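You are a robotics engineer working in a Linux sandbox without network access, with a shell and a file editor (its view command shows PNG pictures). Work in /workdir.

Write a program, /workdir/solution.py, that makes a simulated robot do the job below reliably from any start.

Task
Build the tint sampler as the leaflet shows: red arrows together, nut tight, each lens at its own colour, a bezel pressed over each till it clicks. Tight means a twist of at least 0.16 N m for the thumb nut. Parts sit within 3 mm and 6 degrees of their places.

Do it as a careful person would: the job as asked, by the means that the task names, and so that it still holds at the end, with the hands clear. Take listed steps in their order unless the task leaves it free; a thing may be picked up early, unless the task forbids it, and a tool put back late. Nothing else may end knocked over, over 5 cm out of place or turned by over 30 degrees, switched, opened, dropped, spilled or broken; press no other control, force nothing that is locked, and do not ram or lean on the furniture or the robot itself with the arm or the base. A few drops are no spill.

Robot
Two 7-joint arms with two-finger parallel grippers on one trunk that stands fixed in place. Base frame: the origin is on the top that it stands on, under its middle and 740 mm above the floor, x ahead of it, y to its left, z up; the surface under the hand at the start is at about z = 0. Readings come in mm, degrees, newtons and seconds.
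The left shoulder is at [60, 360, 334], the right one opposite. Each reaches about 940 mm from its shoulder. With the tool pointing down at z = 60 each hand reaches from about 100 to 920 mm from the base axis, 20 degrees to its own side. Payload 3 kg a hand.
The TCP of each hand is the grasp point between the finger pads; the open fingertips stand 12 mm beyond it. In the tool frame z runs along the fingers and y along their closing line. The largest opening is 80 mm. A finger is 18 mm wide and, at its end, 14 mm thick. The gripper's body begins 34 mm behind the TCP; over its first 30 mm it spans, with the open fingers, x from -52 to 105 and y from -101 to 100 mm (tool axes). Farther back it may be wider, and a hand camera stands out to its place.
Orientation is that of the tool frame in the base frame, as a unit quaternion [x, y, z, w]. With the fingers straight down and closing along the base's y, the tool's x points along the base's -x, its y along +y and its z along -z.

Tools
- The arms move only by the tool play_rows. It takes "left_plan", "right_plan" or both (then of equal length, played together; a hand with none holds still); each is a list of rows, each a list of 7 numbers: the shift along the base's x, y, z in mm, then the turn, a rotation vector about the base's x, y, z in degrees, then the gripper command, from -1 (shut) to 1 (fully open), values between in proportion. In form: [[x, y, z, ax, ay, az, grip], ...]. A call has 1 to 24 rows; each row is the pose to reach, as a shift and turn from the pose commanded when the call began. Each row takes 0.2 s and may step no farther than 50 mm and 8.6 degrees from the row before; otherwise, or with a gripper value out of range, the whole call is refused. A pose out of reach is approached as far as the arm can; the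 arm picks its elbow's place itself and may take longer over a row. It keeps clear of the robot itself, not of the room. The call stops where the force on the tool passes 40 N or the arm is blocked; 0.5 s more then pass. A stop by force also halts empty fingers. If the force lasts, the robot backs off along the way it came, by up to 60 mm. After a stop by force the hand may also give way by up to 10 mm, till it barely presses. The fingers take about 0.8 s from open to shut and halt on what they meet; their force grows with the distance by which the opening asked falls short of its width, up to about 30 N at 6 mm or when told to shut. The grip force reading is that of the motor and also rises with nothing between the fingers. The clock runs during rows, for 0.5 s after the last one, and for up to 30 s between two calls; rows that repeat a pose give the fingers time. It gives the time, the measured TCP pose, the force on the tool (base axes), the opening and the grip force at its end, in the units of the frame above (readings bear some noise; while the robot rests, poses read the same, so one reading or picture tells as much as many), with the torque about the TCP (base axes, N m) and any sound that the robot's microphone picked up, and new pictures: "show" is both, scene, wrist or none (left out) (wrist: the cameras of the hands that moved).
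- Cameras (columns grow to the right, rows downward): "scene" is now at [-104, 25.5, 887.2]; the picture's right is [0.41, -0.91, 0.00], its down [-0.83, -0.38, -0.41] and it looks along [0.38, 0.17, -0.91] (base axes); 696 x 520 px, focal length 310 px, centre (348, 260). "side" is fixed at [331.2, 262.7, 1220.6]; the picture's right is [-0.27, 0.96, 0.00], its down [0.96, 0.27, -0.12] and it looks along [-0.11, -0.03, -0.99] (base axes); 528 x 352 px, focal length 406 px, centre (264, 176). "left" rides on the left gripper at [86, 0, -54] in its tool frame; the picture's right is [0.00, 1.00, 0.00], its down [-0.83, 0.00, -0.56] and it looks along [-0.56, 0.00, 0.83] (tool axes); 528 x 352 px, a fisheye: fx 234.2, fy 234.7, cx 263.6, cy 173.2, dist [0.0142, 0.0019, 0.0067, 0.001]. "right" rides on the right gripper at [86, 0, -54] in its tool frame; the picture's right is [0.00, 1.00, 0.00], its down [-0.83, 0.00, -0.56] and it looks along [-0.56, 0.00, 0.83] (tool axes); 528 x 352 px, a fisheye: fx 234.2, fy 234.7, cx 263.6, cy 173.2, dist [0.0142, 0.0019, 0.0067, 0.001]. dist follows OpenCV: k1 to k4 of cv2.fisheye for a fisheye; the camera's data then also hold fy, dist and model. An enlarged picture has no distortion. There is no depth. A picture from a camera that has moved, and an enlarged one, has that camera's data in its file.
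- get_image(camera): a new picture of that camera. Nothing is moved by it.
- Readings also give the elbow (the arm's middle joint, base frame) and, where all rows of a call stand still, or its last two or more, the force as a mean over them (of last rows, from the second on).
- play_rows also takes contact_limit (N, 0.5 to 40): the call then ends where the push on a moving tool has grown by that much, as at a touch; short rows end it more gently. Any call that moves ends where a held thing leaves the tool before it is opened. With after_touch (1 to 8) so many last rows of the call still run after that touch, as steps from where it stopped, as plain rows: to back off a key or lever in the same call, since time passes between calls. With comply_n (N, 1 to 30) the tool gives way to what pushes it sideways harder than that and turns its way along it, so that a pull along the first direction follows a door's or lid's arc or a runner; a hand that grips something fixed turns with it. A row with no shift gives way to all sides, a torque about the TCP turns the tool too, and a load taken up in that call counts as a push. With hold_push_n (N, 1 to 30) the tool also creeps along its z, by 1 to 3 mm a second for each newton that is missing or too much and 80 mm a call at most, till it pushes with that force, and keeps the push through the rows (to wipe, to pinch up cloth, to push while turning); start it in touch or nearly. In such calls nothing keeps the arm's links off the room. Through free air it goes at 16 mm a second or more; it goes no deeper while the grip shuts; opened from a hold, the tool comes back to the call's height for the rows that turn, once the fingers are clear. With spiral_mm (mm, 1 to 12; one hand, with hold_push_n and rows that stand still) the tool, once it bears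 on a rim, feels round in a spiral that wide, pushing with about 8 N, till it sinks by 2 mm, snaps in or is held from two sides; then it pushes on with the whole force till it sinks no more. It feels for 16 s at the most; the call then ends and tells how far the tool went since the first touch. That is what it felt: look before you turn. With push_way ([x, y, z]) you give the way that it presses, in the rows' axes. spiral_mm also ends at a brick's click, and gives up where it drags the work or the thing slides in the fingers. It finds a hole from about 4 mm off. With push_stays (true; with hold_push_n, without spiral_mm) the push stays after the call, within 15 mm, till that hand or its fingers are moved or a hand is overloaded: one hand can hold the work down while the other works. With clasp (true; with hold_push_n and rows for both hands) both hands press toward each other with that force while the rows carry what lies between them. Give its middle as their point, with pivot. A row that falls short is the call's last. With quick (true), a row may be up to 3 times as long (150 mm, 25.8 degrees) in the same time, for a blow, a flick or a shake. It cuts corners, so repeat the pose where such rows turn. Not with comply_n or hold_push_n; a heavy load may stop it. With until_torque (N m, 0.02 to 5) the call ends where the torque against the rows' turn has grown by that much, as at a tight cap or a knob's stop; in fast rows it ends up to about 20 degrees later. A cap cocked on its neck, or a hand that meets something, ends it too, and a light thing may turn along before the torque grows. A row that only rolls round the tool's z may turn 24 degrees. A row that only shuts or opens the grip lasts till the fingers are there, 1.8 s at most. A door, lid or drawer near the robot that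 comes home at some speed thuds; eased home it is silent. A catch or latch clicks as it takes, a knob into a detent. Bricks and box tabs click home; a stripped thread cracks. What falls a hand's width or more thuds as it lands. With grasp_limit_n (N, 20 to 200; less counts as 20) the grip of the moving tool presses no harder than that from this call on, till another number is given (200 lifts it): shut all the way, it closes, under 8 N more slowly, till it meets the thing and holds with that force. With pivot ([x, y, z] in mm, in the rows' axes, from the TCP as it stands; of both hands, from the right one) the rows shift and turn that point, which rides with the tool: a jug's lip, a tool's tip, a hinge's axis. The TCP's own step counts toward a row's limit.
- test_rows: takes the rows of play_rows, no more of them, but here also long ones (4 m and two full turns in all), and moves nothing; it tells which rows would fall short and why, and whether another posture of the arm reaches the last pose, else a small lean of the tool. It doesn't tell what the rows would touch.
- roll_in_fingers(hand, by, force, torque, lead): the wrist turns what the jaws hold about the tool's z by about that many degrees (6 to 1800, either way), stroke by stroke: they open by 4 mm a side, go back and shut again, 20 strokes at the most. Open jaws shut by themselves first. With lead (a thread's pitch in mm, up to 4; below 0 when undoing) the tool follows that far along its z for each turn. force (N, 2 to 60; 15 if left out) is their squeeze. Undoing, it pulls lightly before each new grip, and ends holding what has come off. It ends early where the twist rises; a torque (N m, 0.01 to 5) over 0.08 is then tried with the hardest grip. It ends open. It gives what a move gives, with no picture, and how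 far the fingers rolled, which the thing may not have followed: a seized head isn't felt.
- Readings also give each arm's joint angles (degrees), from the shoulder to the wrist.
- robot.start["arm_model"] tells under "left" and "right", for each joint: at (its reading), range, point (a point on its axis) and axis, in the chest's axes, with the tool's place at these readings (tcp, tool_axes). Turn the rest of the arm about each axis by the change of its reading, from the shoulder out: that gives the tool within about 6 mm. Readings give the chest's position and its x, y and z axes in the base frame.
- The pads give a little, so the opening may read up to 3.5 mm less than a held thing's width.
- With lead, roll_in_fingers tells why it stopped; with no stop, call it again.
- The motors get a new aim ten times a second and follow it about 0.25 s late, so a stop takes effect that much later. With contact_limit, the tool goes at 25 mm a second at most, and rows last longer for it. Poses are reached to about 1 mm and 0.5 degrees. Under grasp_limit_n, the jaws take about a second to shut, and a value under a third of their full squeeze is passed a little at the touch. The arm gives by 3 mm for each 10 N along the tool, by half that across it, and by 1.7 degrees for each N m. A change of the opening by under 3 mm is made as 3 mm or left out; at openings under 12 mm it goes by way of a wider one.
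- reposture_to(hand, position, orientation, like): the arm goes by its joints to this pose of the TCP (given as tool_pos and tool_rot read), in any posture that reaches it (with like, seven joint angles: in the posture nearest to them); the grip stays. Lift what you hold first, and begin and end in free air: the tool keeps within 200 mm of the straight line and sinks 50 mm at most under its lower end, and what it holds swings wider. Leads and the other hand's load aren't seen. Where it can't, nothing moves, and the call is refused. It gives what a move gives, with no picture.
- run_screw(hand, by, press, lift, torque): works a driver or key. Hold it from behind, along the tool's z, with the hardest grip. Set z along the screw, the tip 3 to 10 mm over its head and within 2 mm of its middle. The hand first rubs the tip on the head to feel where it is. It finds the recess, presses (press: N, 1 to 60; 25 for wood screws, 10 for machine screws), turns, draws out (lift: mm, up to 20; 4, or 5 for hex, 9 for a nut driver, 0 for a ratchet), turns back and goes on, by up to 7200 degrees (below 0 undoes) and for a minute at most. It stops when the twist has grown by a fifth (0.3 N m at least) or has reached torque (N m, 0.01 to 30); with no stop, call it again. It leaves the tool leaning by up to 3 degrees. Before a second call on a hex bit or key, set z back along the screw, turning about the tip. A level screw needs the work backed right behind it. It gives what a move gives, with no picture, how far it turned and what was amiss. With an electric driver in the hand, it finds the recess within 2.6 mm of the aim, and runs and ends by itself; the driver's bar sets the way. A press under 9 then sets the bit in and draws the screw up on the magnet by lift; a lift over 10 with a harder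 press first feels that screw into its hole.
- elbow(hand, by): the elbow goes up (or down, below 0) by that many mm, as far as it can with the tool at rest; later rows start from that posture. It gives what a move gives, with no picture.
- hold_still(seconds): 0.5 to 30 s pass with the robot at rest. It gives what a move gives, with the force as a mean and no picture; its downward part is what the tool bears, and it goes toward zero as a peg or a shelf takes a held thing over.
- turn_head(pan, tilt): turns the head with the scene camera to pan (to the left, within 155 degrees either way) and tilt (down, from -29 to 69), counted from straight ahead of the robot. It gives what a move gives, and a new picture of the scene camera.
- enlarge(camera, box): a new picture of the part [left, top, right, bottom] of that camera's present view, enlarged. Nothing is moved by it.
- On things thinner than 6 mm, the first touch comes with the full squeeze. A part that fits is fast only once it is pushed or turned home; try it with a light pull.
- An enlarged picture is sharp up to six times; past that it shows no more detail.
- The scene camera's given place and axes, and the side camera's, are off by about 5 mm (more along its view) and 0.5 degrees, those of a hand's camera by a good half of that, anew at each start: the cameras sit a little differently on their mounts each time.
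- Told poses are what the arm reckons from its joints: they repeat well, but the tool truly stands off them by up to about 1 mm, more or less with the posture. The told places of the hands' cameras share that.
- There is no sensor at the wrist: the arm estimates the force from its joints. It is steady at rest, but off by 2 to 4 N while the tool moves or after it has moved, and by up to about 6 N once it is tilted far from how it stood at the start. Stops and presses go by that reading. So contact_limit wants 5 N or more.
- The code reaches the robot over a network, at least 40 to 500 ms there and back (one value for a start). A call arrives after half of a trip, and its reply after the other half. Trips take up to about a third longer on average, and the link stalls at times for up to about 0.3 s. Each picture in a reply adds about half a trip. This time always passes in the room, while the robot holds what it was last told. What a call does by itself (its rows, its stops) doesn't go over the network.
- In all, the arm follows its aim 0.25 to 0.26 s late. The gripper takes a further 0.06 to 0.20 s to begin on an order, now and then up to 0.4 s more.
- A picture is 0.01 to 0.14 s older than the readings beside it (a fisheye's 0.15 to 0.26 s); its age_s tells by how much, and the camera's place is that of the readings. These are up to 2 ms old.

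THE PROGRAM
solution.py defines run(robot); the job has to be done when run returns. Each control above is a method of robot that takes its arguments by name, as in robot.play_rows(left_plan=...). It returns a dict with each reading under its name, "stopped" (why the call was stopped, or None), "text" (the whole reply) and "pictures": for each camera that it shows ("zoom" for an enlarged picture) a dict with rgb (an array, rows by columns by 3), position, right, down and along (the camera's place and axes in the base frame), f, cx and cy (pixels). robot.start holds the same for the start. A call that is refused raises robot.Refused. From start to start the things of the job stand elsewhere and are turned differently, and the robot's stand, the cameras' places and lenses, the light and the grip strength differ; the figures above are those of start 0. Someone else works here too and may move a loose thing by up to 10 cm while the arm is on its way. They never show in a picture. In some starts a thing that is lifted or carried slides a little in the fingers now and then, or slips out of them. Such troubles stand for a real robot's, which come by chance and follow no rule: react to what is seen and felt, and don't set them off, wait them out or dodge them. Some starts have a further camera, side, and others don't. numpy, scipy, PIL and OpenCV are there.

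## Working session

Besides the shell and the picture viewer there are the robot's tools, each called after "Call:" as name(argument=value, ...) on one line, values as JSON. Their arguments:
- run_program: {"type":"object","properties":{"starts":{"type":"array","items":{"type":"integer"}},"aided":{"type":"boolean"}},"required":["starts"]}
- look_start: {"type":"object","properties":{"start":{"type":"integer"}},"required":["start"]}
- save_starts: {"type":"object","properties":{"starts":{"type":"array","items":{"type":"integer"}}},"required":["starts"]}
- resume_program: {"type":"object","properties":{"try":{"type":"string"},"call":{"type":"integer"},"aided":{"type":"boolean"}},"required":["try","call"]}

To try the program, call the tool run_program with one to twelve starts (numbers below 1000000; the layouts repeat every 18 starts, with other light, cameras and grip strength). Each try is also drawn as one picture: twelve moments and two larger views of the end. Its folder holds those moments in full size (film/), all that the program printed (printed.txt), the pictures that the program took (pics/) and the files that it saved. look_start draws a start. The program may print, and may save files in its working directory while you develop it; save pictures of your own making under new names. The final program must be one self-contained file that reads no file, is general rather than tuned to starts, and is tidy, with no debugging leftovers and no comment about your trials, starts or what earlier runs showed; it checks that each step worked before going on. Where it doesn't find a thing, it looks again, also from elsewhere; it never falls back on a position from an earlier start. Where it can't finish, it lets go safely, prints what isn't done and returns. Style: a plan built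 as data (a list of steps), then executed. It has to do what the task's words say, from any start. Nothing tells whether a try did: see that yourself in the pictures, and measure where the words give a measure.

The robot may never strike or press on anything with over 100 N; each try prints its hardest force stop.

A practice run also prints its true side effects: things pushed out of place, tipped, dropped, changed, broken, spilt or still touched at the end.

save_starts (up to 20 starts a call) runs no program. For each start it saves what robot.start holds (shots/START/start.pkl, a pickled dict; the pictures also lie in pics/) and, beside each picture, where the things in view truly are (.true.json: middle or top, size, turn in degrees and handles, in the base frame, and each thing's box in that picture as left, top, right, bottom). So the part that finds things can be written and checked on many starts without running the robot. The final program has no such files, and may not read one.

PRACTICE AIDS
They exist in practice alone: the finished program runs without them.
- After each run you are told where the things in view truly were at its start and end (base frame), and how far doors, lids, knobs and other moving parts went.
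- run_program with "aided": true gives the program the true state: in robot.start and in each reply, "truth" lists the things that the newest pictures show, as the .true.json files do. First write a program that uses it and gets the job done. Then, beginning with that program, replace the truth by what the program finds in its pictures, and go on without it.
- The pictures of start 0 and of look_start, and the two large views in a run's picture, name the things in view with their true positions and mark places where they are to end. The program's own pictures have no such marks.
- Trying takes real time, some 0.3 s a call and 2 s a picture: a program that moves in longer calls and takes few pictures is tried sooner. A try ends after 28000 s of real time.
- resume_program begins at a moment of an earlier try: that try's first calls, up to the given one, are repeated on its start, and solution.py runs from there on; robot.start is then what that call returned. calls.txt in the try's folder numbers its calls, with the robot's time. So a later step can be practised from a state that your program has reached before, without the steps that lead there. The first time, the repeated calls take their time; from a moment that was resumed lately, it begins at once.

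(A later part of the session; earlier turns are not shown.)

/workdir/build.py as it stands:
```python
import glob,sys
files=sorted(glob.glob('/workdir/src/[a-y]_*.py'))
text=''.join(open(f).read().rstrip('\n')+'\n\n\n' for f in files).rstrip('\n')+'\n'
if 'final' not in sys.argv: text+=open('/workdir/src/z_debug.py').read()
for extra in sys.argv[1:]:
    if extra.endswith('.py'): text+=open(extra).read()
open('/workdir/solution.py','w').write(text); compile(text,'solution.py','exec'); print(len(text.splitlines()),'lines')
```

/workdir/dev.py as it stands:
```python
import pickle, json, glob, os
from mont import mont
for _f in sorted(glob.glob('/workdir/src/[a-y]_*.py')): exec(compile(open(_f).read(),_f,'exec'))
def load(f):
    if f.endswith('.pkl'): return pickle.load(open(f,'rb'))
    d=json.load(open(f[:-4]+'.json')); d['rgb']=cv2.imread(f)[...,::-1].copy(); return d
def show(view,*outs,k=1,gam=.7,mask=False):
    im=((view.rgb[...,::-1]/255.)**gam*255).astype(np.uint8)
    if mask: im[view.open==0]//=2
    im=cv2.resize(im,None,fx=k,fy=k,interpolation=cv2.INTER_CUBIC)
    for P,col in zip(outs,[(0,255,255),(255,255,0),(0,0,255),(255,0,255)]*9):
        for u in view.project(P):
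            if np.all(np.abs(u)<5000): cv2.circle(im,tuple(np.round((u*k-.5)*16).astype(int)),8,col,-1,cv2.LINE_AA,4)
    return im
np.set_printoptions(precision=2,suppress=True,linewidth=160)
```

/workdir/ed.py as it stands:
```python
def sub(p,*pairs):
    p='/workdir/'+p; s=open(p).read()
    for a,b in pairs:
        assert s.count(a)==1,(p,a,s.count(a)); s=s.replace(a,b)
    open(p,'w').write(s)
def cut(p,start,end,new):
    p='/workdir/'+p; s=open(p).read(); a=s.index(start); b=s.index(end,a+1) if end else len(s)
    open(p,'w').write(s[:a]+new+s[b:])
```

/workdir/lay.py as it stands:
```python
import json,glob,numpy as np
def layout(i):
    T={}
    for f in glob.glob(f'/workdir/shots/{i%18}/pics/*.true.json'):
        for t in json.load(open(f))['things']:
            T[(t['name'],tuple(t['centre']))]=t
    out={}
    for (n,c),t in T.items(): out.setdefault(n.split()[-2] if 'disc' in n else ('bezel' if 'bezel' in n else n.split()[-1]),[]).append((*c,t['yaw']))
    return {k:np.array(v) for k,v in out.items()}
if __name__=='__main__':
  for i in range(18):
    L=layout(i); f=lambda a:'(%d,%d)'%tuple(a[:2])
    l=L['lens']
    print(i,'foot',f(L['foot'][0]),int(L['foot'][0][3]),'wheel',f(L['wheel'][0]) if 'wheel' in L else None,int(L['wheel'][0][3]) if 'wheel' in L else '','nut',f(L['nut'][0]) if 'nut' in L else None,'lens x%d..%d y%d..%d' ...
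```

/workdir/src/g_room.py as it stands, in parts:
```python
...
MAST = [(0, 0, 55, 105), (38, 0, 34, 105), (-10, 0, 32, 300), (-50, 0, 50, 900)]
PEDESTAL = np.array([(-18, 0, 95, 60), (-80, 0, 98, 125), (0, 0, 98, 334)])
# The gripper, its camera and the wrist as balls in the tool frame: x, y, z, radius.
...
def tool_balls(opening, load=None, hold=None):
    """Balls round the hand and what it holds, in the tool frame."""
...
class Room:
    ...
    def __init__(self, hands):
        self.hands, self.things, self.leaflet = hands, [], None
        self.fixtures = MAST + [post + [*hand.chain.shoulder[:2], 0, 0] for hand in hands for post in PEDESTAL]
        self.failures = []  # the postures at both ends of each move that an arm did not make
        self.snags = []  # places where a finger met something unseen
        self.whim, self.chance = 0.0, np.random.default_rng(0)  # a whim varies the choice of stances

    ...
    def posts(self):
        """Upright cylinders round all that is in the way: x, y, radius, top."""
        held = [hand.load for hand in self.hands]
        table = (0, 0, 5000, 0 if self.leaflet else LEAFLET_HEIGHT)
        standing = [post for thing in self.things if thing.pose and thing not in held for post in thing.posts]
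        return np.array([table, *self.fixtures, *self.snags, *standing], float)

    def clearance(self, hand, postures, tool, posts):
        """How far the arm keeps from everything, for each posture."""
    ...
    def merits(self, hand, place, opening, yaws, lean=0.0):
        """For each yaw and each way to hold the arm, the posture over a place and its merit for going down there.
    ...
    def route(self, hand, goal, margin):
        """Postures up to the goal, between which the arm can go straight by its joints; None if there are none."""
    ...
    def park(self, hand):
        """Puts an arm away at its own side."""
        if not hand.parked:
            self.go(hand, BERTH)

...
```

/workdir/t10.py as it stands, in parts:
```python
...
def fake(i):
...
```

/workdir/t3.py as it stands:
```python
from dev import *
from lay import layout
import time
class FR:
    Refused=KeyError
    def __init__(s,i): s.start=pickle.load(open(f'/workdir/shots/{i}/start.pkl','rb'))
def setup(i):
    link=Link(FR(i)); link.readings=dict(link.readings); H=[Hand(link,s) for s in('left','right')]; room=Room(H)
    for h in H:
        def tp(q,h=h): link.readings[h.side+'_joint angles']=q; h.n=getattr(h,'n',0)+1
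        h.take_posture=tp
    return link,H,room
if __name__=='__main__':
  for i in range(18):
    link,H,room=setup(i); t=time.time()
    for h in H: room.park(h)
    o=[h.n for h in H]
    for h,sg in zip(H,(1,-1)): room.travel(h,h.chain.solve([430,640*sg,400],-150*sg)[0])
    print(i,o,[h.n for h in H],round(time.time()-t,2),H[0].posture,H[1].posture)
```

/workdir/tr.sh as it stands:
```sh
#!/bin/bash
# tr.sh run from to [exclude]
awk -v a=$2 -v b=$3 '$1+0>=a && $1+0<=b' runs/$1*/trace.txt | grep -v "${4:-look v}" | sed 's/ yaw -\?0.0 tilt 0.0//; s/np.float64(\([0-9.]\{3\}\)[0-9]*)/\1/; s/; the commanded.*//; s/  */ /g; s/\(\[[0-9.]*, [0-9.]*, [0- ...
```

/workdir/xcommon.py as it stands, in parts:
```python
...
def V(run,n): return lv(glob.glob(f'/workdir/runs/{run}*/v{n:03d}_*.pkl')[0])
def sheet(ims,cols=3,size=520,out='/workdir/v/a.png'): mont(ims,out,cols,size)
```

```bash
cd /workdir; cat > t26.py <<'EOF'
exec(open('t10.py').read().split("if __name__")[0])
job=fake(8); room=job.room; st=job.stock; H=job.handler; L=job.hands[0]
place=np.array([-32,162,14.3]); Y=np.arange(0,360,5.)
for lean in (15,20):
  for h in job.hands:
    m,P=room.merits(h,place,65,Y,lean)
    for k in np.argwhere(m>0): 
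        q=P[tuple(k)]
        room.park(h); job.link.readings[h.side+'_width']=80.
        r=room.route(h,q,25.) or room.route(h,q,10.)
        print(h.side,lean,Y[k[0]],'m %.1f'%m[tuple(k)],q.round(),r and len(r), 'clear',room.clearance(h,q[None],tool_balls(80),room.posts()))
EOF
python t26.py; ./tr.sh 038_start80 1100 1200
```

```text
left 15 15.0 m 1.8 [119.  15.  13. 151. 156. -29. -11.] None clear [1.94]
left 15 20.0 m 0.9 [113.  15.  17. 151. 155. -30.  -7.] None clear [1.13]
left 15 25.0 m 1.5 [108.  16.  22. 150. 155. -31.  -3.] None clear [2.23]
left 15 300.0 m 5.5 [-148.   17.  -90.  163. -156.  -10. -141.] None clear [6.34]
left 15 300.0 m 6.2 [ 26.  -9. 120. 166. 140. -11. -53.] None clear [6.28]
left 15 300.0 m 5.7 [ 27. -11. 116. 164. 151. -11. -68.] None clear [6.29]
left 15 305.0 m 5.6 [  30.  -19.   92.  163. -156.  -12. -135.] None clear [8.7]
left 15 305.0 m 6.0 [ 18.  -9. 129. 166. 139. -12. -47.] None clear [8.62]
left 15 305.0 m 5.5 [ 21. -11. 122. 163. 150. -12. -62.] None clear [8.62]
1101.6 sight bezel [225.75 176.75 26.91] was [226.31 176.07 27.37] [0.94, 0.94, 0.95] v067_bezel
1101.6 FIT bezel [-0.46 0.75 -0.46] tilt 0.0
1101.6 == STEP press a bezel over the green lens call 546
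1101.6 SETBACK there is no clear route for the left arm call 546
1122.9 travel right merit 11.9 [-37. 159. 90.] yaw 180 [ 21. 70. 74. 127. -72. 54. -42.]
1122.9 sight bezel [-32.52 161.59 0.76] was [-36.36 158.85 0. ] [0.82, 0.81, 0.8..] v068_bezel
1137.2 travel right merit 30.8 [400. -80. 90.] yaw 165 [ -8. 18. 42. 142. -2. 34. -130.]
1146.5 travel right merit 31.5 [400. -80. 91.] yaw 120 [ 37. 11. 2. 149. -1. 20. -80.]
1148.2 sight bezel [400.8 -79.7 1.05] was [400.47 -79.9 0. ] [0.86, 0.86, 0.49..] v069_bezel
1159.5 travel right merit 22.4 [177. 213. 90.] yaw 105 [ 78. 28. 0. 120. -0. 33. -26.]
1160.8 hold [ 0.51 0.02 14.23] tilt 0.5 sup 0.92 w 50.8
1160.8 wheel [247.49 253.37 23.23] yaw 6.7 tilt 0.0 sup 0.75
1168.9 rock (7, -0.5) 1.24 xy [ 0. -0.26] F [ 0.2 -1.4 1.6] w 51.0
1176.2 pressed -2.26 w 51.0
1179.6 sight bezel [177.73 214.18 28.37] was [177.65 214.35 27.23] [0.94, 0.94, 0.94] v071_bezel
1189.7 ! call 589 play_rows None snap
1190.8 pressed -0.57 w 35.9
1192.3 sight bezel [177.66 214.41 27.36] was [177.73 214.18 28.37] [0.87, 0.87, 0.88..] v072_bezel
1192.3 FIT bezel [0.01 0.05 0.12] tilt 0.0
1192.3 == STEP leave the sampler facing as it did call 592
```

```bash
cd /workdir; python - <<'EOF'
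from ed import *
sub('src/g_room.py',("[(-18, 0, 95, 60), (-80, 0, 98, 125), (0, 0, 98, 334)]","[(-60, 0, 96, 125), (-80, 0, 85, 140), (0, 0, 98, 334)]"))
EOF
timeout 560 python t10.py 0 8 9 10 11 14; cat > t26.py <<'EOF'
exec(open('t10.py').read().split("if __name__")[0])
for i,P in((8,(-32,162)),(9,(-1,-491)),(9,(-4,-493)),(9,(1,-489))):
  job=fake(i); room=job.room; st=job.stock; H=job.handler; L=job.hands[0]
  place=np.array([*P,14.3]); Y=np.arange(0,360,5.); print(P)
  for lean in (15,20):
    for h in job.hands:
      m,Q=room.merits(h,place,65,Y,lean)
      print(h.side,lean,[(int(Y[k]),round(float(m[k].max()),1)) for k in np.flatnonzero(m.max(1)>0)])
EOF
python t26.py
```

```text
0 10s park[3, 3] visit30 wL21/22(4) nL31/22(4) sw18:270 sw23:255 lR18/28(4) bR32/26(4) TURN-180 bL30/15(5) bR24/RELAY[ 74. 219.]lean TURN0
8 10s park[3, 3] visit30 sw14:300 sw19:270 lR24/27(4) TURN-180 lR17/29(4) lR26/29(4) TURN0 bR29/26(4) TURN-180 bL30/17(4) bL16 FAIL[[-32. 162.   0.] there is no clear route for the left arm] bR13/RELAY[-32. 162.]lean TURN0
9 5s park[3, 2] visit30 wL30/30(4) sw23:255 sw20:285 TURN-180 lR14/RELAY[ 174. -458.]lean lR22/16(4) TURN0 bR31/17(4) bR31/11 TURN-180 bR32/12(4) bR29/17(4) bR17/11 TURN0 bR4/RELAY[  -1. -491.]lean
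10 10s park[3, 3] visit30 nL29/20(4) sw17:300 sw23:255 lL26/20(4) lL26/16(4) bR19/25(5) bR28/RELAY[135. 227.]lean bR27/RELAY[588.  12.]lean
11 7s park[3, 2] visit30 wL23/27(4) sw22:270 sw23:270 lL26/18(4) lL26/24(4) bR31/25(4) bR29/26(4) bR22/25(4) bR19/25(4) bL25/RELAY[  69. -214.]lean
14 8s park[3, 3] visit30 wL31/31(4) sw24:270 sw24:270 lL26/16(4) lL27/29(4) lL28/26(4) bR31/26(4) bR17/25(5) bL29/RELAY[  60. -188.]lean
(-32, 162)
left 15 [(0, 4.4), (5, 5.8), (10, 4.6), (15, 1.8), (20, 0.9), (25, 1.5), (175, 8.1), (295, 8.5), (300, 8.6), (305, 2.9), (345, 1.3), (350, 2.7), (355, 2.6)]
right 15 [(175, 13.3)]
left 20 [(5, 6.7), (175, 7.1), (355, 2.2)]
right 20 [(175, 10.7)]
(-1, -491)
left 15 []
right 15 []
left 20 []
right 20 [(80, 2.8), (85, 2.9), (90, 3.3), (95, 3.6), (100, 4.4)]
(-4, -493)
left 15 []
right 15 [(60, 3.2), (65, 2.1)]
left 20 []
right 20 [(85, 5.2), (90, 5.6), (95, 6.2), (100, 6.9)]
(1, -489)
left 15 []
right 15 []
left 20 []
right 20 [(60, 1.0), (65, 1.9), (70, 1.2), (75, 0.8), (80, 0.6), (85, 0.7), (90, 1.0), (95, 1.3), (100, 2.1)]
```

```bash
cd /workdir; python - <<'EOF'
from ed import *
sub('src/g_room.py',
("        self.fixtures = MAST + [post + [*hand.chain.shoulder[:2], 0, 0] for hand in hands for post in PEDESTAL]\n",""),
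("        return np.array([table, *self.fixtures, *self.snags, *standing], float)\n",
 "        pedestals = [post + [*hand.chain.shoulder[:2], -20 * self.whim, 0] for hand in self.hands for post in PEDESTAL]\n        return np.array([table, *MAST, *pedestals, *self.snags, *standing], float)\n"),
("  # a whim varies the choice of stances","  # after setbacks, a whim varies the stances and the margins"))
EOF
timeout 560 python t10.py 8 9; python build.py
```

```text
8 11s park[3, 3] visit30 sw14:300 sw19:270 lR24/27(4) TURN-180 lR17/29(4) lR26/29(4) TURN0 bR29/26(4) TURN-180 bL30/17(4) bL16 FAIL[[-32. 162.   0.] there is no clear route for the left arm] bR13/RELAY[-32. 162.]lean TURN0
9 6s park[3, 2] visit30 wL30/30(4) sw23:255 sw20:285 TURN-180 lR14/RELAY[ 174. -458.]lean lR22/16(4) TURN0 bR31/17(4) bR31/11 TURN-180 bR32/12(4) bR29/17(4) bR17/11 TURN0 bR4/RELAY[  -1. -491.]lean
1778 lines
```

Call:
run_program(starts=[99,87,83,84,85,86,73,76])

```text
start 99: the program ran to its end; ended at 754 s after 449 calls; force stops 0; side effects: none; picture: runs/041_start99/film.png
truly, at the start (base frame, mm): sampler foot middle [290.0, -270.0, 29.0], turned -90.0 degrees; lens wheel middle [286.0, 71.0, 12.0], turned 87.0 degrees; tinted lens disc middle [253.0, -534.0, 23.0], turned -92.0 degrees; tinted lens disc middle [186.0, -600.0, 23.0], turned -83.0 degrees; tinted lens disc middle [250.0, -675.0, 23.0], turned -90.0 degrees; tinted lens disc middle [174.0, -458.0, 23.0], turned -91.0 degrees; tinted lens disc middle [180.0, -675.0, 23.0], turned -90.0 degrees; tinted lens disc middle [250.0, -605.0, 23.0], turned -90.0 degrees; tinted lens disc middle [184.0, -541.0, 23.0], turned -87.0 degrees; tinted lens disc middle [245.0, -465.0, 23.0],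 turned -97.0 degrees; thumb nut middle [482.0, -105.0, 8.0], turned 17.0 degrees; bezel ring middle [-1.0, -491.0, 5.0], turned -45.0 degrees; bezel ring middle [487.0, -507.0, 5.0], turned 173.0 degrees; bezel ring middle [42.0, -707.0, 5.0], turned 94.0 degrees; bezel ring middle [327.0, -476.0, 5.0], turned -61.0 degrees; bezel ring middle [411.0, -476.0, 5.0], turned -93.0 degrees
truly, at the end (base frame, mm): sampler foot middle [290.0, -269.0, 29.0], turned 97.0 degrees; lens wheel middle [290.0, -270.0, 34.0], turned 98.0 degrees; tinted lens disc middle [311.0, -193.0, 29.0], turned -100.0 degrees; tinted lens disc middle [186.0, -600.0, 23.0], turned -83.0 degrees; tinted lens disc middle [250.0, -200.0, 29.0], turned -98.0 degrees; tinted lens disc middle [213.0, -249.0, 29.0], turned 96.0 degrees; tinted lens disc middle [180.0, -675.0, 23.0], turned -90.0 degrees; tinted lens disc middle [250.0, -605.0, 23.0], turned -90.0 degrees; tinted lens disc middle [184.0, -541.0, 23.0], turned -87.0 degrees; tinted lens disc middle [245.0, -465.0, 23.0], turned -97.0 degrees; thumb nut middle [290.0, -269.0, 54.0], turned 120.0 degrees; bezel ring middle [-1.0, -491.0, 5.0], turned -45.0 degrees; bezel ring middle [487.0, -507.0, 5.0], turned 173.0 degrees; bezel ring middle [42.0, -707.0, 5.0], turned 94.0 degrees; bezel ring middle [327.0, -476.0, 5.0], turned -61.0 degrees; bezel ring middle [411.0, -476.0, 5.0], turned -93.0 degrees
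seat the grey lens: the fingers did not get the grey lens
seat the grey lens: the fingers did not get the grey lens
seat the grey lens: the fingers did not get the grey lens
seat the grey lens: the fingers did not get the grey lens
seat the grey lens: the fingers did not get the grey lens
seat the grey lens: the fingers did not get the grey lens
seat the grey lens: the fingers did not get the grey lens
seat the grey lens: the fingers did not get the grey lens
seat the grey lens: the fingers did not get the grey lens
seat the grey lens: the fingers did not get the grey lens
seat the grey lens: the fingers did not get the grey lens
seat the grey lens: the fingers did not get the grey lens
Not done: seat the grey lens; seat the pink lens; seat the purple lens; seat the blue lens; seat the green lens; press a bezel over the yellow lens; press a bezel over the orange lens; press a bezel over the brown lens; press a bezel over the grey lens; press a bezel over the pink lens; press a bezel over the purple lens; press a bezel over the blue lens; press a bezel over the green lens; leave the sampler facing as it did

start 87: the program ran to its end; ended at 897 s after 577 calls; force stops 0; side effects: none; picture: runs/041_start87/film.png
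truly, at the start (base frame, mm): sampler foot middle [297.0, 261.0, 29.0], turned -93.0 degrees; lens wheel middle [353.0, 638.0, 12.0], turned 158.0 degrees; tinted lens disc middle [304.0, 17.0, 23.0], turned -85.0 degrees; tinted lens disc middle [233.0, -52.0, 23.0], turned -86.0 degrees; tinted lens disc middle [300.0, -125.0, 23.0], turned -90.0 degrees; tinted lens disc middle [230.0, 85.0, 23.0], turned -90.0 degrees; tinted lens disc middle [230.0, -125.0, 23.0], turned -90.0 degrees; tinted lens disc middle [293.0, -60.0, 23.0], turned -84.0 degrees; tinted lens disc middle [237.0, 10.0, 23.0], turned -98.0 degrees; tinted lens disc middle [297.0, 90.0, 23.0], turned -88.0 degrees; thumb nut middle [469.0, 359.0, 8.0], turned 132.0 degrees; bezel ring middle [417.0, 64.0, 5.0], turned -43.0 degrees; bezel ring middle [454.0, -207.0, 5.0], turned -151.0 degrees; bezel ring middle [314.0, -244.0, 5.0], turned -1.0 degrees; bezel ring middle [476.0, -45.0, 5.0], turned -166.0 degrees; bezel ring middle [592.0, -79.0, 5.0], turned -136.0 degrees
truly, at the end (base frame, mm): sampler foot middle [296.0, 259.0, 29.0], turned -92.0 degrees; lens wheel middle [296.0, 259.0, 34.0], turned -92.0 degrees; tinted lens disc middle [221.0, 232.0, 29.0], turned -144.0 degrees; tinted lens disc middle [262.0, 186.0, 29.0], turned -11.0 degrees; tinted lens disc middle [323.0, 184.0, 29.0], turned -150.0 degrees; tinted lens disc middle [368.0, 225.0, 29.0], turned 120.0 degrees; tinted lens disc middle [371.0, 286.0, 29.0], turned 174.0 degrees; tinted lens disc middle [329.0, 331.0, 29.0], turned -9.0 degrees; tinted lens disc middle [269.0, 334.0, 29.0], turned -82.0 degrees; tinted lens disc middle [223.0, 293.0, 29.0], turned -177.0 degrees; thumb nut middle [296.0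, 259.0, 54.0], turned 36.0 degrees; bezel ring middle [223.0, 293.0, 31.0], turned -122.0 degrees; bezel ring middle [323.0, 184.0, 31.0], turned -91.0 degrees; bezel ring middle [329.0, 331.0, 31.0], turned 119.0 degrees; bezel ring middle [221.0, 232.0, 31.0], turned 149.0 degrees; bezel ring middle [368.0, 225.0, 31.0], turned -126.0 degrees
press a bezel over the orange lens: the fingers did not get the bezel
press a bezel over the orange lens: the bezel is not where it was
The tint sampler is built.

start 83: the program ran to its end; ended at 1034 s after 611 calls; force stops 0; side effects: none; picture: runs/041_start83/film.png
truly, at the start (base frame, mm): sampler foot middle [340.0, 166.0, 29.0], turned -95.0 degrees; lens wheel middle [270.0, 515.0, 12.0], turned -165.0 degrees; tinted lens disc middle [293.0, -80.0, 23.0], turned -92.0 degrees; tinted lens disc middle [234.0, -151.0, 23.0], turned -94.0 degrees; tinted lens disc middle [300.0, -225.0, 23.0], turned -90.0 degrees; tinted lens disc middle [229.0, -12.0, 23.0], turned -92.0 degrees; tinted lens disc middle [230.0, -225.0, 23.0], turned -90.0 degrees; tinted lens disc middle [294.0, -147.0, 23.0], turned -91.0 degrees; tinted lens disc middle [227.0, -92.0, 23.0], turned -89.0 degrees; tinted lens disc middle [305.0, -8.0, 23.0], turned -88.0 degrees; thumb nut middle [459.0, 430.0, 8.0], turned 53.0 degrees; bezel ring middle [513.0, -168.0, 5.0], turned 84.0 degrees; bezel ring middle [576.0, -259.0, 5.0], turned -15.0 degrees; bezel ring middle [366.0, -92.0, 5.0], turned 9.0 degrees; bezel ring middle [69.0, -214.0, 5.0], turned -1.0 degrees; bezel ring middle [128.0, -75.0, 5.0], turned 4.0 degrees
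truly, at the end (base frame, mm): sampler foot middle [338.0, 166.0, 29.0], turned -95.0 degrees; lens wheel middle [339.0, 166.0, 34.0], turned -96.0 degrees; tinted lens disc middle [262.0, 143.0, 29.0], turned 12.0 degrees; tinted lens disc middle [300.0, 95.0, 29.0], turned -110.0 degrees; tinted lens disc middle [361.0, 89.0, 29.0], turned 14.0 degrees; tinted lens disc middle [408.0, 127.0, 29.0], turned -138.0 degrees; tinted lens disc middle [415.0, 188.0, 29.0], turned 14.0 degrees; tinted lens disc middle [377.0, 236.0, 29.0], turned -108.0 degrees; tinted lens disc middle [316.0, 243.0, 29.0], turned -90.0 degrees; tinted lens disc middle [268.0, 204.0, 29.0], turned -29.0 degrees; thumb nut middle [338.0, 166.0, 54.0], turned 142.0 degrees; bezel ring middle [361.0, 89.0, 31.0], turned 114.0 degrees; bezel ring middle [262.0, 144.0, 31.0], turned 117.0 degrees; bezel ring middle [300.0, 96.0, 31.0], turned -36.0 degrees; bezel ring middle [415.0, 188.0, 31.0], turned 88.0 degrees; bezel ring middle [377.0, 236.0, 31.0], turned -130.0 degrees
The tint sampler is built.

start 84: the program ran to its end; ended at 1470 s after 856 calls; force stops 0; side effects: none; picture: runs/041_start84/film.png
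truly, at the start (base frame, mm): sampler foot middle [275.0, 165.0, 29.0], turned 179.0 degrees; lens wheel middle [326.0, 532.0, 12.0], turned -108.0 degrees; tinted lens disc middle [300.0, -85.0, 23.0], turned -90.0 degrees; tinted lens disc middle [230.0, -155.0, 23.0], turned -90.0 degrees; tinted lens disc middle [297.0, -230.0, 23.0], turned -82.0 degrees; tinted lens disc middle [230.0, -18.0, 23.0], turned -87.0 degrees; tinted lens disc middle [230.0, -225.0, 23.0], turned -90.0 degrees; tinted lens disc middle [300.0, -155.0, 23.0], turned -90.0 degrees; tinted lens disc middle [230.0, -85.0, 23.0], turned -90.0 degrees; tinted lens disc middle [303.0, -12.0, 23.0], turned -88.0 degrees; thumb nut middle [472.0, 300.0, 8.0], turned -116.0 degrees; bezel ring middle [467.0, -28.0, 5.0], turned -126.0 degrees; bezel ring middle [565.0, -147.0, 5.0], turned 142.0 degrees; bezel ring middle [463.0, -153.0, 5.0], turned 62.0 degrees; bezel ring middle [247.0, -325.0, 5.0], turned -6.0 degrees; bezel ring middle [457.0, 126.0, 5.0], turned -129.0 degrees
truly, at the end (base frame, mm): sampler foot middle [274.0, 165.0, 29.0], turned 179.0 degrees; lens wheel middle [274.0, 165.0, 34.0], turned 177.0 degrees; tinted lens disc middle [248.0, 240.0, 29.0], turned -61.0 degrees; tinted lens disc middle [203.0, 200.0, 29.0], turned -106.0 degrees; tinted lens disc middle [199.0, 138.0, 29.0], turned 130.0 degrees; tinted lens disc middle [240.0, 92.0, 29.0], turned 136.0 degrees; tinted lens disc middle [301.0, 89.0, 29.0], turned -47.0 degrees; tinted lens disc middle [347.0, 130.0, 29.0], turned -16.0 degrees; tinted lens disc middle [350.0, 191.0, 29.0], turned -151.0 degrees; tinted lens disc middle [309.0, 237.0, 29.0], turned -104.0 degrees; thumb nut middle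 [274.0, 165.0, 54.0], turned -166.0 degrees; bezel ring middle [240.0, 93.0, 31.0], turned -127.0 degrees; bezel ring middle [565.0, -147.0, 5.0], turned 142.0 degrees; bezel ring middle [211.0, 152.0, 34.0], turned -146.0 degrees; bezel ring middle [247.0, -325.0, 5.0], turned -6.0 degrees; bezel ring middle [458.0, 127.0, 5.0], turned -99.0 degrees
press a bezel over the orange lens: the left arm did not reach its posture: stopped (left hand): the held thing left the tool; the commanded pose is now the measured one
press a bezel over the orange lens: the bezel does not go over the rim
press a bezel over the orange lens: the bezel does not go over the rim
press a bezel over the orange lens: the bezel does not go over the rim
press a bezel over the orange lens: the bezel does not go over the rim
press a bezel over the orange lens: the bezel does not go over the rim
press a bezel over the orange lens: the bezel does not go over the rim
press a bezel over the orange lens: the bezel does not go over the rim
press a bezel over the orange lens: the bezel does not go over the rim
press a bezel over the orange lens: the bezel does not go over the rim
press a bezel over the orange lens: the bezel does not go over the rim
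press a bezel over the orange lens: the right arm did not reach its posture: stopped (right hand): the held thing left the tool; the commanded pose is now the measured one
Not done: press a bezel over the orange lens; press a bezel over the brown lens; press a bezel over the grey lens; press a bezel over the pink lens; press a bezel over the purple lens; press a bezel over the blue lens; press a bezel over the green lens; leave the sampler facing as it did

start 85: the program ran to its end; ended at 795 s after 503 calls; force stops 0; side effects: none; picture: runs/041_start85/film.png
truly, at the start (base frame, mm): sampler foot middle [340.0, 80.0, 29.0], turned -90.0 degrees; lens wheel middle [318.0, 429.0, 12.0], turned -121.0 degrees; tinted lens disc middle [291.0, -180.0, 23.0], turned -76.0 degrees; tinted lens disc middle [237.0, -249.0, 23.0], turned -100.0 degrees; tinted lens disc middle [300.0, -325.0, 23.0], turned -90.0 degrees; tinted lens disc middle [232.0, -116.0, 23.0], turned -97.0 degrees; tinted lens disc middle [232.0, -325.0, 23.0], turned -90.0 degrees; tinted lens disc middle [296.0, -247.0, 23.0], turned -87.0 degrees; tinted lens disc middle [230.0, -185.0, 23.0], turned -90.0 degrees; tinted lens disc middle [300.0, -115.0, 23.0], turned -90.0 degrees; thumb nut middle [498.0, 127.0, 8.0], turned -70.0 degrees; bezel ring middle [372.0, -104.0, 5.0], turned -94.0 degrees; bezel ring middle [359.0, -193.0, 5.0], turned -128.0 degrees; bezel ring middle [459.0, -114.0, 5.0], turned 176.0 degrees; bezel ring middle [408.0, -338.0, 5.0], turned 151.0 degrees; bezel ring middle [83.0, -143.0, 5.0], turned -164.0 degrees
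truly, at the end (base frame, mm): sampler foot middle [339.0, 80.0, 29.0], turned -90.0 degrees; lens wheel middle [339.0, 80.0, 34.0], turned -91.0 degrees; tinted lens disc middle [264.0, 51.0, 29.0], turned -136.0 degrees; tinted lens disc middle [307.0, 7.0, 29.0], turned -117.0 degrees; tinted lens disc middle [368.0, 5.0, 29.0], turned 14.0 degrees; tinted lens disc middle [412.0, 47.0, 29.0], turned 126.0 degrees; tinted lens disc middle [414.0, 108.0, 29.0], turned -20.0 degrees; tinted lens disc middle [371.0, 153.0, 29.0], turned -29.0 degrees; tinted lens disc middle [310.0, 154.0, 29.0], turned -61.0 degrees; tinted lens disc middle [266.0, 112.0, 29.0], turned -17.0 degrees; thumb nut middle [339.0, 80.0, 54.0], turned -39.0 degrees; bezel ring middle [310.0, 154.0, 31.0], turned -64.0 degrees; bezel ring middle [265.0, 51.0, 31.0], turned 177.0 degrees; bezel ring middle [412.0, 47.0, 31.0], turned -123.0 degrees; bezel ring middle [368.0, 5.0, 31.0], turned -30.0 degrees; bezel ring middle [307.0, 6.0, 31.0], turned -152.0 degrees
The tint sampler is built.

start 86: the program ran to its end; ended at 1081 s after 546 calls; force stops 0; side effects: none; picture: runs/041_start86/film.png
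truly, at the start (base frame, mm): sampler foot middle [375.0, 174.0, 29.0], turned -92.0 degrees; lens wheel middle [390.0, 535.0, 12.0], turned -170.0 degrees; tinted lens disc middle [296.0, -89.0, 23.0], turned -88.0 degrees; tinted lens disc middle [236.0, -161.0, 23.0], turned -108.0 degrees; tinted lens disc middle [296.0, -226.0, 23.0], turned -96.0 degrees; tinted lens disc middle [224.0, -14.0, 23.0], turned -87.0 degrees; tinted lens disc middle [230.0, -225.0, 23.0], turned -90.0 degrees; tinted lens disc middle [300.0, -155.0, 23.0], turned -90.0 degrees; tinted lens disc middle [228.0, -80.0, 23.0], turned -92.0 degrees; tinted lens disc middle [300.0, -15.0, 23.0], turned -90.0 degrees; thumb nut middle [459.0, 341.0, 8.0], turned 156.0 degrees; bezel ring middle [559.0, -113.0, 5.0], turned 147.0 degrees; bezel ring middle [464.0, -175.0, 5.0], turned -69.0 degrees; bezel ring middle [379.0, -302.0, 5.0], turned -14.0 degrees; bezel ring middle [413.0, -88.0, 5.0], turned -6.0 degrees; bezel ring middle [413.0, -6.0, 5.0], turned -68.0 degrees
truly, at the end (base frame, mm): sampler foot middle [374.0, 175.0, 29.0], turned -91.0 degrees; lens wheel middle [374.0, 175.0, 34.0], turned -92.0 degrees; tinted lens disc middle [300.0, 147.0, 29.0], turned -57.0 degrees; tinted lens disc middle [341.0, 102.0, 29.0], turned -122.0 degrees; tinted lens disc middle [402.0, 100.0, 29.0], turned 22.0 degrees; tinted lens disc middle [447.0, 142.0, 29.0], turned 139.0 degrees; tinted lens disc middle [449.0, 203.0, 29.0], turned 2.0 degrees; tinted lens disc middle [407.0, 248.0, 29.0], turned -103.0 degrees; tinted lens disc middle [345.0, 250.0, 29.0], turned -151.0 degrees; tinted lens disc middle [301.0, 208.0, 29.0], turned 154.0 degrees; thumb nut middle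 [374.0, 175.0, 54.0], turned -172.0 degrees; bezel ring middle [341.0, 102.0, 31.0], turned -63.0 degrees; bezel ring middle [403.0, 100.0, 31.0], turned -60.0 degrees; bezel ring middle [299.0, 147.0, 31.0], turned -61.0 degrees; bezel ring middle [447.0, 142.0, 31.0], turned -5.0 degrees; bezel ring middle [301.0, 208.0, 31.0], turned -153.0 degrees
The tint sampler is built.

start 73: the program ran to its end; ended at 871 s after 486 calls; force stops 0; side effects: none; picture: runs/041_start73/film.png
truly, at the start (base frame, mm): sampler foot middle [383.0, 177.0, 29.0], turned -90.0 degrees; lens wheel middle [375.0, 586.0, 12.0], turned 61.0 degrees; tinted lens disc middle [300.0, -85.0, 23.0], turned -90.0 degrees; tinted lens disc middle [230.0, -155.0, 23.0], turned -90.0 degrees; tinted lens disc middle [300.0, -225.0, 23.0], turned -90.0 degrees; tinted lens disc middle [230.0, -15.0, 23.0], turned -90.0 degrees; tinted lens disc middle [228.0, -230.0, 23.0], turned -81.0 degrees; tinted lens disc middle [300.0, -155.0, 23.0], turned -90.0 degrees; tinted lens disc middle [237.0, -90.0, 23.0], turned -95.0 degrees; tinted lens disc middle [300.0, -15.0, 23.0], turned -90.0 degrees; thumb nut middle [423.0, 365.0, 8.0], turned -12.0 degrees; bezel ring middle [449.0, 6.0, 5.0], turned -89.0 degrees; bezel ring middle [168.0, 59.0, 5.0], turned -162.0 degrees; bezel ring middle [634.0, -235.0, 5.0], turned -143.0 degrees; bezel ring middle [93.0, -97.0, 5.0], turned -17.0 degrees; bezel ring middle [482.0, -117.0, 5.0], turned 136.0 degrees
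truly, at the end (base frame, mm): sampler foot middle [382.0, 177.0, 29.0], turned -90.0 degrees; lens wheel middle [382.0, 177.0, 34.0], turned -89.0 degrees; tinted lens disc middle [309.0, 144.0, 29.0], turned 31.0 degrees; tinted lens disc middle [353.0, 102.0, 29.0], turned -105.0 degrees; tinted lens disc middle [414.0, 104.0, 29.0], turned -148.0 degrees; tinted lens disc middle [456.0, 148.0, 29.0], turned -42.0 degrees; tinted lens disc middle [455.0, 209.0, 29.0], turned -35.0 degrees; tinted lens disc middle [411.0, 251.0, 29.0], turned -12.0 degrees; tinted lens disc middle [350.0, 250.0, 29.0], turned -64.0 degrees; tinted lens disc middle [308.0, 206.0, 29.0], turned -91.0 degrees; thumb nut middle [382.0, 177.0, 54.0], turned 168.0 degrees; bezel ring middle [411.0, 251.0, 31.0], turned -89.0 degrees; bezel ring middle [350.0, 250.0, 31.0], turned -146.0 degrees; bezel ring middle [307.0, 206.0, 31.0], turned -56.0 degrees; bezel ring middle [455.0, 209.0, 31.0], turned -31.0 degrees; bezel ring middle [457.0, 148.0, 31.0], turned 153.0 degrees
The tint sampler is built.

start 76: the program ran to its end; ended at 819 s after 512 calls; force stops 0; side effects: none; picture: runs/041_start76/film.png
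truly, at the start (base frame, mm): sampler foot middle [340.0, 180.0, 29.0], turned -90.0 degrees; lens wheel middle [263.0, 585.0, 12.0], turned -98.0 degrees; tinted lens disc middle [300.0, -85.0, 23.0], turned -90.0 degrees; tinted lens disc middle [227.0, -153.0, 23.0], turned -80.0 degrees; tinted lens disc middle [303.0, -230.0, 23.0], turned -97.0 degrees; tinted lens disc middle [236.0, -10.0, 23.0], turned -85.0 degrees; tinted lens disc middle [230.0, -225.0, 23.0], turned -90.0 degrees; tinted lens disc middle [305.0, -154.0, 23.0], turned -97.0 degrees; tinted lens disc middle [234.0, -91.0, 23.0], turned -92.0 degrees; tinted lens disc middle [296.0, -8.0, 23.0], turned -85.0 degrees; thumb nut middle [333.0, 392.0, 8.0], turned 131.0 degrees; bezel ring middle [355.0, -367.0, 5.0], turned 36.0 degrees; bezel ring middle [112.0, 82.0, 5.0], turned -117.0 degrees; bezel ring middle [658.0, -192.0, 5.0], turned -105.0 degrees; bezel ring middle [381.0, -235.0, 5.0], turned -115.0 degrees; bezel ring middle [394.0, -1.0, 5.0], turned 47.0 degrees
truly, at the end (base frame, mm): sampler foot middle [339.0, 180.0, 29.0], turned -90.0 degrees; lens wheel middle [339.0, 180.0, 34.0], turned -89.0 degrees; tinted lens disc middle [265.0, 148.0, 29.0], turned 31.0 degrees; tinted lens disc middle [310.0, 105.0, 29.0], turned -113.0 degrees; tinted lens disc middle [371.0, 106.0, 29.0], turned 23.0 degrees; tinted lens disc middle [413.0, 150.0, 29.0], turned 80.0 degrees; tinted lens disc middle [413.0, 211.0, 29.0], turned -89.0 degrees; tinted lens disc middle [369.0, 254.0, 29.0], turned -21.0 degrees; tinted lens disc middle [307.0, 253.0, 29.0], turned -62.0 degrees; tinted lens disc middle [265.0, 209.0, 29.0], turned 65.0 degrees; thumb nut middle [339.0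, 180.0, 54.0], turned 128.0 degrees; bezel ring middle [413.0, 211.0, 32.0], turned 91.0 degrees; bezel ring middle [369.0, 254.0, 31.0], turned -179.0 degrees; bezel ring middle [307.0, 253.0, 31.0], turned -61.0 degrees; bezel ring middle [371.0, 106.0, 31.0], turned -58.0 degrees; bezel ring middle [309.0, 106.0, 31.0], turned 92.0 degrees
press a bezel over the green lens: the right hand stopped: stopped in row 3 (right hand): the held thing left the tool; the commanded pose is now the measured one
press a bezel over the green lens: the left hand has no room there
press a bezel over the green lens: the left hand has no room there
press a bezel over the green lens: the left hand has no room there
press a bezel over the green lens: the left hand has no room there
press a bezel over the green lens: the left hand has no room there
press a bezel over the green lens: the left hand has no room there
press a bezel over the green lens: the left hand has no room there
press a bezel over the green lens: the left hand has no room there
press a bezel over the green lens: the left hand has no room there
press a bezel over the green lens: the left hand has no room there
press a bezel over the green lens: the left hand has no room there
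Not done: press a bezel over the green lens; leave the sampler facing as it did
```

```bash
cd /workdir; grep -n "STEP seat the grey" runs/041_start99/trace.txt; awk '/STEP seat the grey/{f=1} f' runs/041_start99/trace.txt | grep -v "REFUSED" | cut -c1-150 | head -24; ls runs/041_start99/*.pkl | tail -28 | xargs -n1 basename | tr '\n' ' '
```

```text
197: 542.7 == STEP seat the grey lens call 318
 542.7 == STEP seat the grey lens call 318
 549.1   travel right merit 19.6 [ 290. -268.   90.] yaw 345 [  70.   14.  -59.  155. -145.  -21. -186.]
 550.1   wheel [ 290.57 -269.08   23.26] yaw -179.6 tilt 0.0 sup 0.81
 562.7   screw 180 z 72.0 Tz 0.02 F [  0.2  -0.2 -16.3] [  75.   22.  -68.  159. -120.  -23.  -35.]
 568.5   wheel [ 289.96 -269.44   22.42] yaw 7.4 tilt 0.0 sup 0.69
 575.2   travel right merit 20.6 [ 319. -459.   90.] yaw 165 [  25.   18.  -56.  150. -141.  -24.  -51.]
 576.3   sight grey lens [ 344.54 -476.44   36.1 ] yaw 0.0 tilt 0.9 was [ 318.85 -458.62   20.  ] [0.73, 0.44, 0.41, 0.77, 0.47, 0.49, 0.45, 0.59, 0.5
 582.4    SETBACK the fingers did not get the grey lens call 337
 586.6   travel right merit 18.1 [ 345. -476.   90.] yaw 150 [   9.   19.  -39.  142. -152.  -26.  -23.]
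 588.0   sight grey lens [ 349.17 -485.84   36.91] yaw 0.0 tilt 0.7 was [ 344.54 -476.44   36.1 ] [0.6, 0.46, 0.43, 0.74, 0.5, 0.49, 0.53, 0.53, 0.5] 
 594.4    SETBACK the fingers did not get the grey lens call 345
 601.9   travel right merit 17.3 [ 349. -486.   90.] yaw 315 [   3.   19.  -33.  140. -156.  -26. -184.]
 603.2   sight grey lens [ 317.37 -463.67   37.09] yaw -0.0 tilt 0.0 was [ 349.17 -485.84   36.91] [0.79, 0.47, 0.6, 0.81, 0.52, 0.81, 0.58, 0.56, 0.6
 609.6    SETBACK the fingers did not get the grey lens call 353
 616.1   travel right merit 20.5 [ 317. -463.   90.] yaw 165 [  24.   18.  -56.  150. -141.  -25.  -52.]
 617.9   sight grey lens [ 343.66 -477.55   35.94] yaw 0.0 tilt 0.8 was [ 317.37 -463.67   37.09] [0.73, 0.34, 0.36, 0.77, 0.42, 0.4, 0.43, 0.51, 0.52
 624.1    SETBACK the fingers did not get the grey lens call 361
 635.1   travel right merit 16.6 [ 343. -478.   90.] yaw 150 [-65.  22.  52. 144. 140. -28.  52.]
 636.6   sight grey lens [ 347.8  -485.42   35.79] yaw -0.0 tilt 1.5 was [ 343.66 -477.55   35.94] [0.53, 0.39, 0.44, 0.73, 0.52, 0.45, 0.49, 0.5, 0.5
 645.4    SETBACK the fingers did not get the grey lens call 372
 653.2   travel right merit 16.6 [ 348. -485.   90.] yaw 330 [ -66.   23.   52.  143.  139.  -28. -129.]
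 654.5   sight grey lens [ 313.72 -468.02   36.88] yaw -0.0 tilt 0.6 was [ 347.8  -485.42   35.79] [0.69, 0.53, 0.49, 0.77, 0.61, 0.53, 0.65, 0.69, 0.
 663.1    SETBACK the fingers did not get the grey lens call 382
 666.8   travel right merit 17.2 [ 314. -468.   90.] yaw 345 [ -72.   19.   59.  151.  139.  -25. -141.]
v015_nut.pkl v016_nut.pkl v017_nut.pkl v018_nut.pkl v019_nut.pkl v020_nut.pkl v021_lens.pkl v022_lens.pkl v023_hold.pkl v024_pocket.pkl v025_lens.pkl v026_hold.pkl v027_pocket.pkl v028_lens.pkl v029_hold.pkl v030_pocket.pkl v031_lens.pkl v032_lens.pkl v033_lens.pkl v034_lens.pkl v035_lens.pkl v036_lens.pkl v037_lens.pkl v038_lens.pkl v039_lens.pkl v040_lens.pkl v041_lens.pkl v042_lens.pkl 
```

```bash
cd /workdir; awk '/STEP press a bezel over the orange/{f=1} f' runs/041_start84/trace.txt | grep -v "REFUSED\|look v" | sed 's/; the commanded.*//' | cut -c1-190 | head -24; echo; awk '/STEP press a bezel over the green/{f=1} f' runs/041_start76/trace.txt | grep -v "REFUSED\|look v" | sed 's/; the commanded.*//'| cut -c1-190 | head -14; echo;  awk '/STEP press a bezel over the orange/{f=1} f' runs/041_start87/trace.txt | grep -v "REFUSED\|look v" | sed 's/; the commanded.*//'| cut -c1-190 | head -12
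```

```text
 621.1 == STEP press a bezel over the orange lens call 333
 625.2   travel left merit 31.4 [ 463. -154.   90.] yaw 345 [ 51.  37.   1. 103.  -1.  40.  38.]
 626.6   sight bezel [ 462.16 -153.42    1.  ] yaw -0.0 tilt 0.0 was [ 462.69 -154.5     0.  ] [0.92, 0.92, 0.93] v044_bezel
 642.1    ! call 343 reposture_to stopped (left hand): the held thing left the tool
 642.1    SETBACK the left arm did not reach its posture: stopped (left hand): the held thing left the tool
 642.1    LEG left [89.0, 20.0, -41.0, 141.0, -104.0, -6.0, -18.0] [106.0, 17.0, -58.0, 152.0, -142.0, -23.0, -32.0] bezel
 642.1    LEG left [77.0, 26.0, -27.0, 128.0, -73.0, 9.0, 4.0] [106.0, 17.0, -58.0, 152.0, -142.0, -23.0, -32.0] bezel
 642.1    LEG left [51.0, 37.0, 1.0, 104.0, -2.0, 39.0, 38.0] [106.0, 17.0, -58.0, 152.0, -142.0, -23.0, -32.0] bezel
 657.2   round {'foot': [0.9], 'bezel': [0.85, 0.83, 0.82, 0.81, 0.81, 0.76]}
 666.2   travel left merit 1.0 [430. 640. 400.] yaw 210 [ -35.  -17.   -2.  127.   -0.   70. -187.]
 667.5   round {'foot': [0.9], 'bezel': [0.85, 0.83, 0.82, 0.81, 0.81, 0.76]}
 678.2   travel right merit 1.0 [ 430. -640.  400.] yaw 150 [ -35.  -17.   -2.  127.   -1.   70. -187.]
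 679.6   round {'foot': [0.9], 'bezel': [0.85, 0.83, 0.82, 0.81, 0.81, 0.76]}
 692.7   travel left merit 1.0 [420. 130. 400.] yaw 180 [  33.  -24.   -0.  133.   -0.   71. -147.]
 692.7   round {'foot': [0.93], 'bezel': [0.85, 0.83, 0.82, 0.81, 0.81, 0.81]}
 711.1   travel right merit 1.0 [ 420. -130.  400.] yaw 180 [  32.  -23.    0.  133.   -0.   71. -147.]
 711.1   round {'foot': [0.93], 'bezel': [0.85, 0.83, 0.83, 0.83, 0.81, 0.81, 0.63]}
 711.1   survey [('bezel', 493.0, -249.0), ('bezel', 456.0, 126.0), ('bezel', 565.0, -147.0), ('bezel', 397.0, -266.0), ('bezel', 43.0, -148.0), ('bezel', 246.0, -322.0), ('bezel', 190.0, 16
 718.0   travel right merit 30.1 [ 493. -249.   90.] yaw 180 [  15.   12.   -1.  147.    0.   21. -166.]
 719.2   sight bezel [ 493.74 -248.16    0.48] yaw -0.0 tilt 0.0 was [ 493.38 -249.03    0.  ] [0.91, 0.9, 0.88] v045_bezel
 732.7   travel right merit 24.2 [200. 137.  90.] yaw 135 [ 71.  20.   3. 134.  -2.  27. -60.]
 733.9   hold [-0.18  0.04 13.33] tilt 0.5 sup 0.93 w 51.2
 733.9   wheel [274.66 164.62  23.01] yaw 87.3 tilt 0.0 sup 0.84
 736.7    ! call 409 play_rows stopped in row 6 (right hand): the force on the tool changed by as much as was asked

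 756.0 == STEP press a bezel over the green lens call 458
 763.2   travel right merit 19.4 [ 353. -364.   90.] yaw 75 [  45.   21.  -56.  148. -138.  -27.   57.]
 764.2   sight bezel [ 353.84 -366.21    0.47] yaw -0.0 tilt 0.5 was [ 353.6  -363.91    0.  ] [0.85, 0.85, 0.39, 0.87, 0.87, 0.87, 0.86, 0.37, 0.43] v064_bezel
 780.5   travel right merit 24.5 [411. 212.  90.] yaw 135 [ 57.  39.   2.  98.  -2.  42. -75.]
 781.5   hold [-0.55  0.   14.11] tilt 0.7 sup 0.97 w 50.5
 781.5   wheel [337.71 180.08  21.7 ] yaw -178.7 tilt 0.0 sup 0.64
 788.6   rock (7, -0.5) 1.79 xy [0.36 0.05] F [-1.8 -2.5  5.4] w 50.5
 789.8    ! call 476 play_rows stopped in row 3 (right hand): the held thing left the tool
 789.8    SETBACK the right hand stopped: stopped in row 3 (right hand): the held thing left the tool
 803.4   round {'foot': [0.87]}
 809.1   travel left merit 1.0 [430. 640. 400.] yaw 210 [ -35.  -17.   -2.  127.   -0.   70. -187.]
 810.1   round {'foot': [0.87], 'bezel': [0.64]}
 810.1   survey [('bezel', 251.0, 181.0)]
 810.1    SETBACK the left hand has no room there call 498

 555.4 == STEP press a bezel over the orange lens call 332
 557.8   travel right merit 31.8 [420.  63.  90.] yaw 60 [ 50.  24.  -1. 126.   0.  30. -11.]
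 559.1   sight bezel [416.99  63.48   0.33] yaw -0.0 tilt 0.0 was [419.81  63.02   0.  ] [0.92, 0.93, 0.42] v043_bezel
 564.3    SETBACK the fingers did not get the bezel call 338
 566.6   travel right merit 31.9 [417.  63.  90.] yaw 60 [ 50.  24.   0. 126.  -0.  30. -10.]
 568.3   sight bezel None was [416.99  63.48   0.33] [] v044_bezel
 568.3    SETBACK the bezel is not where it was call 342
 576.4   round {'foot': [0.83], 'bezel': [0.82, 0.82, 0.78, 0.76, 0.74, 0.74, 0.7]}
 576.4   survey [('bezel', 454.0, -205.0), ('bezel', 476.0, -44.0), ('bezel', 487.0, 114.0), ('bezel', 115.0, 62.0), ('bezel', 314.0, -241.0), ('bezel', 137.0, -90.0), ('bezel', 393.0, -54.0
 585.1   travel right merit 30.5 [ 453. -205.   90.] yaw 165 [  18.    9.    3.  152.   -1.   19. -143.]
 585.1   sight bezel [ 453.34 -207.79    0.56] yaw -0.0 tilt 0.0 was [ 453.62 -205.3     0.  ] [0.91, 0.92, 0.92] v045_bezel
 594.7   travel right merit 24.3 [324. 185.  90.] yaw 225 [  17.   45.   50.  112.  -48.   47. -130.]
```

```bash
cd /workdir; grep "survey\|round" runs/041_start99/trace.txt | cut -c1-600; cat > t29.py <<'EOF'
exec(open('xcommon.py').read())
ims=[show(V('041_start99',31))]
fs=sorted(glob.glob('runs/041_start99/pics/*.png')); print([os.path.basename(f) for f in fs[:22]])
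ims+=[cv2.imread(f) for f in fs[2:13]]
sheet(ims,4,400)
EOF
python t29.py
```

```text
  14.5   round {'foot': [0.67], 'wheel': [0.71], 'nut': [0.76], 'bezel': [0.81, 0.81, 0.8, 0.79, 0.76, 0.75], 'lens': [0.84]}
  28.7   round {'foot': [0.84], 'wheel': [0.71], 'nut': [0.76], 'bezel': [0.84, 0.84, 0.83, 0.81, 0.81, 0.8, 0.79, 0.75], 'lens': [0.84, 0.74, 0.74, 0.73, 0.71, 0.7, 0.69, 0.69]}
  28.7   survey [('foot', 286.0, -263.0), ('wheel', 279.0, 81.0), ('nut', 470.0, -96.0), ('bezel', 427.0, -589.0), ('bezel', 470.0, -490.0), ('bezel', 497.0, -661.0), ('bezel', 36.0, -705.0), ('bezel', 324.0, -471.0), ('bezel', 409.0, -473.0), ('bezel', 334.0, -710.0), ('bezel', 516.0, -681.0), ('yellow lens', 169.0, -454.0), ('orange lens', 246.0, -672.0), ('brown lens', 248.0, -531.0), ('grey lens', 305.0, -449.0), ('pink lens', 232.0, -448.0), ('purple lens', 179.0, -538.0), ('blue lens', 246.0, -602.0), ('green lens', 24.0, -670.0)]
['000_left.png', '000_right.png', '000_scene.png', '000_side.png', '008_zoom.png', '009_zoom.png', '010_scene.png', '011_zoom.png', '012_zoom.png', '013_zoom.png', '014_zoom.png', '015_zoom.png', '016_zoom.png', '018_zoom.png', '019_zoom.png', '020_zoom.png', '021_zoom.png', '024_right.png', '025_zoom.png', '026_zoom.png', '027_zoom.png', '028_zoom.png']
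```

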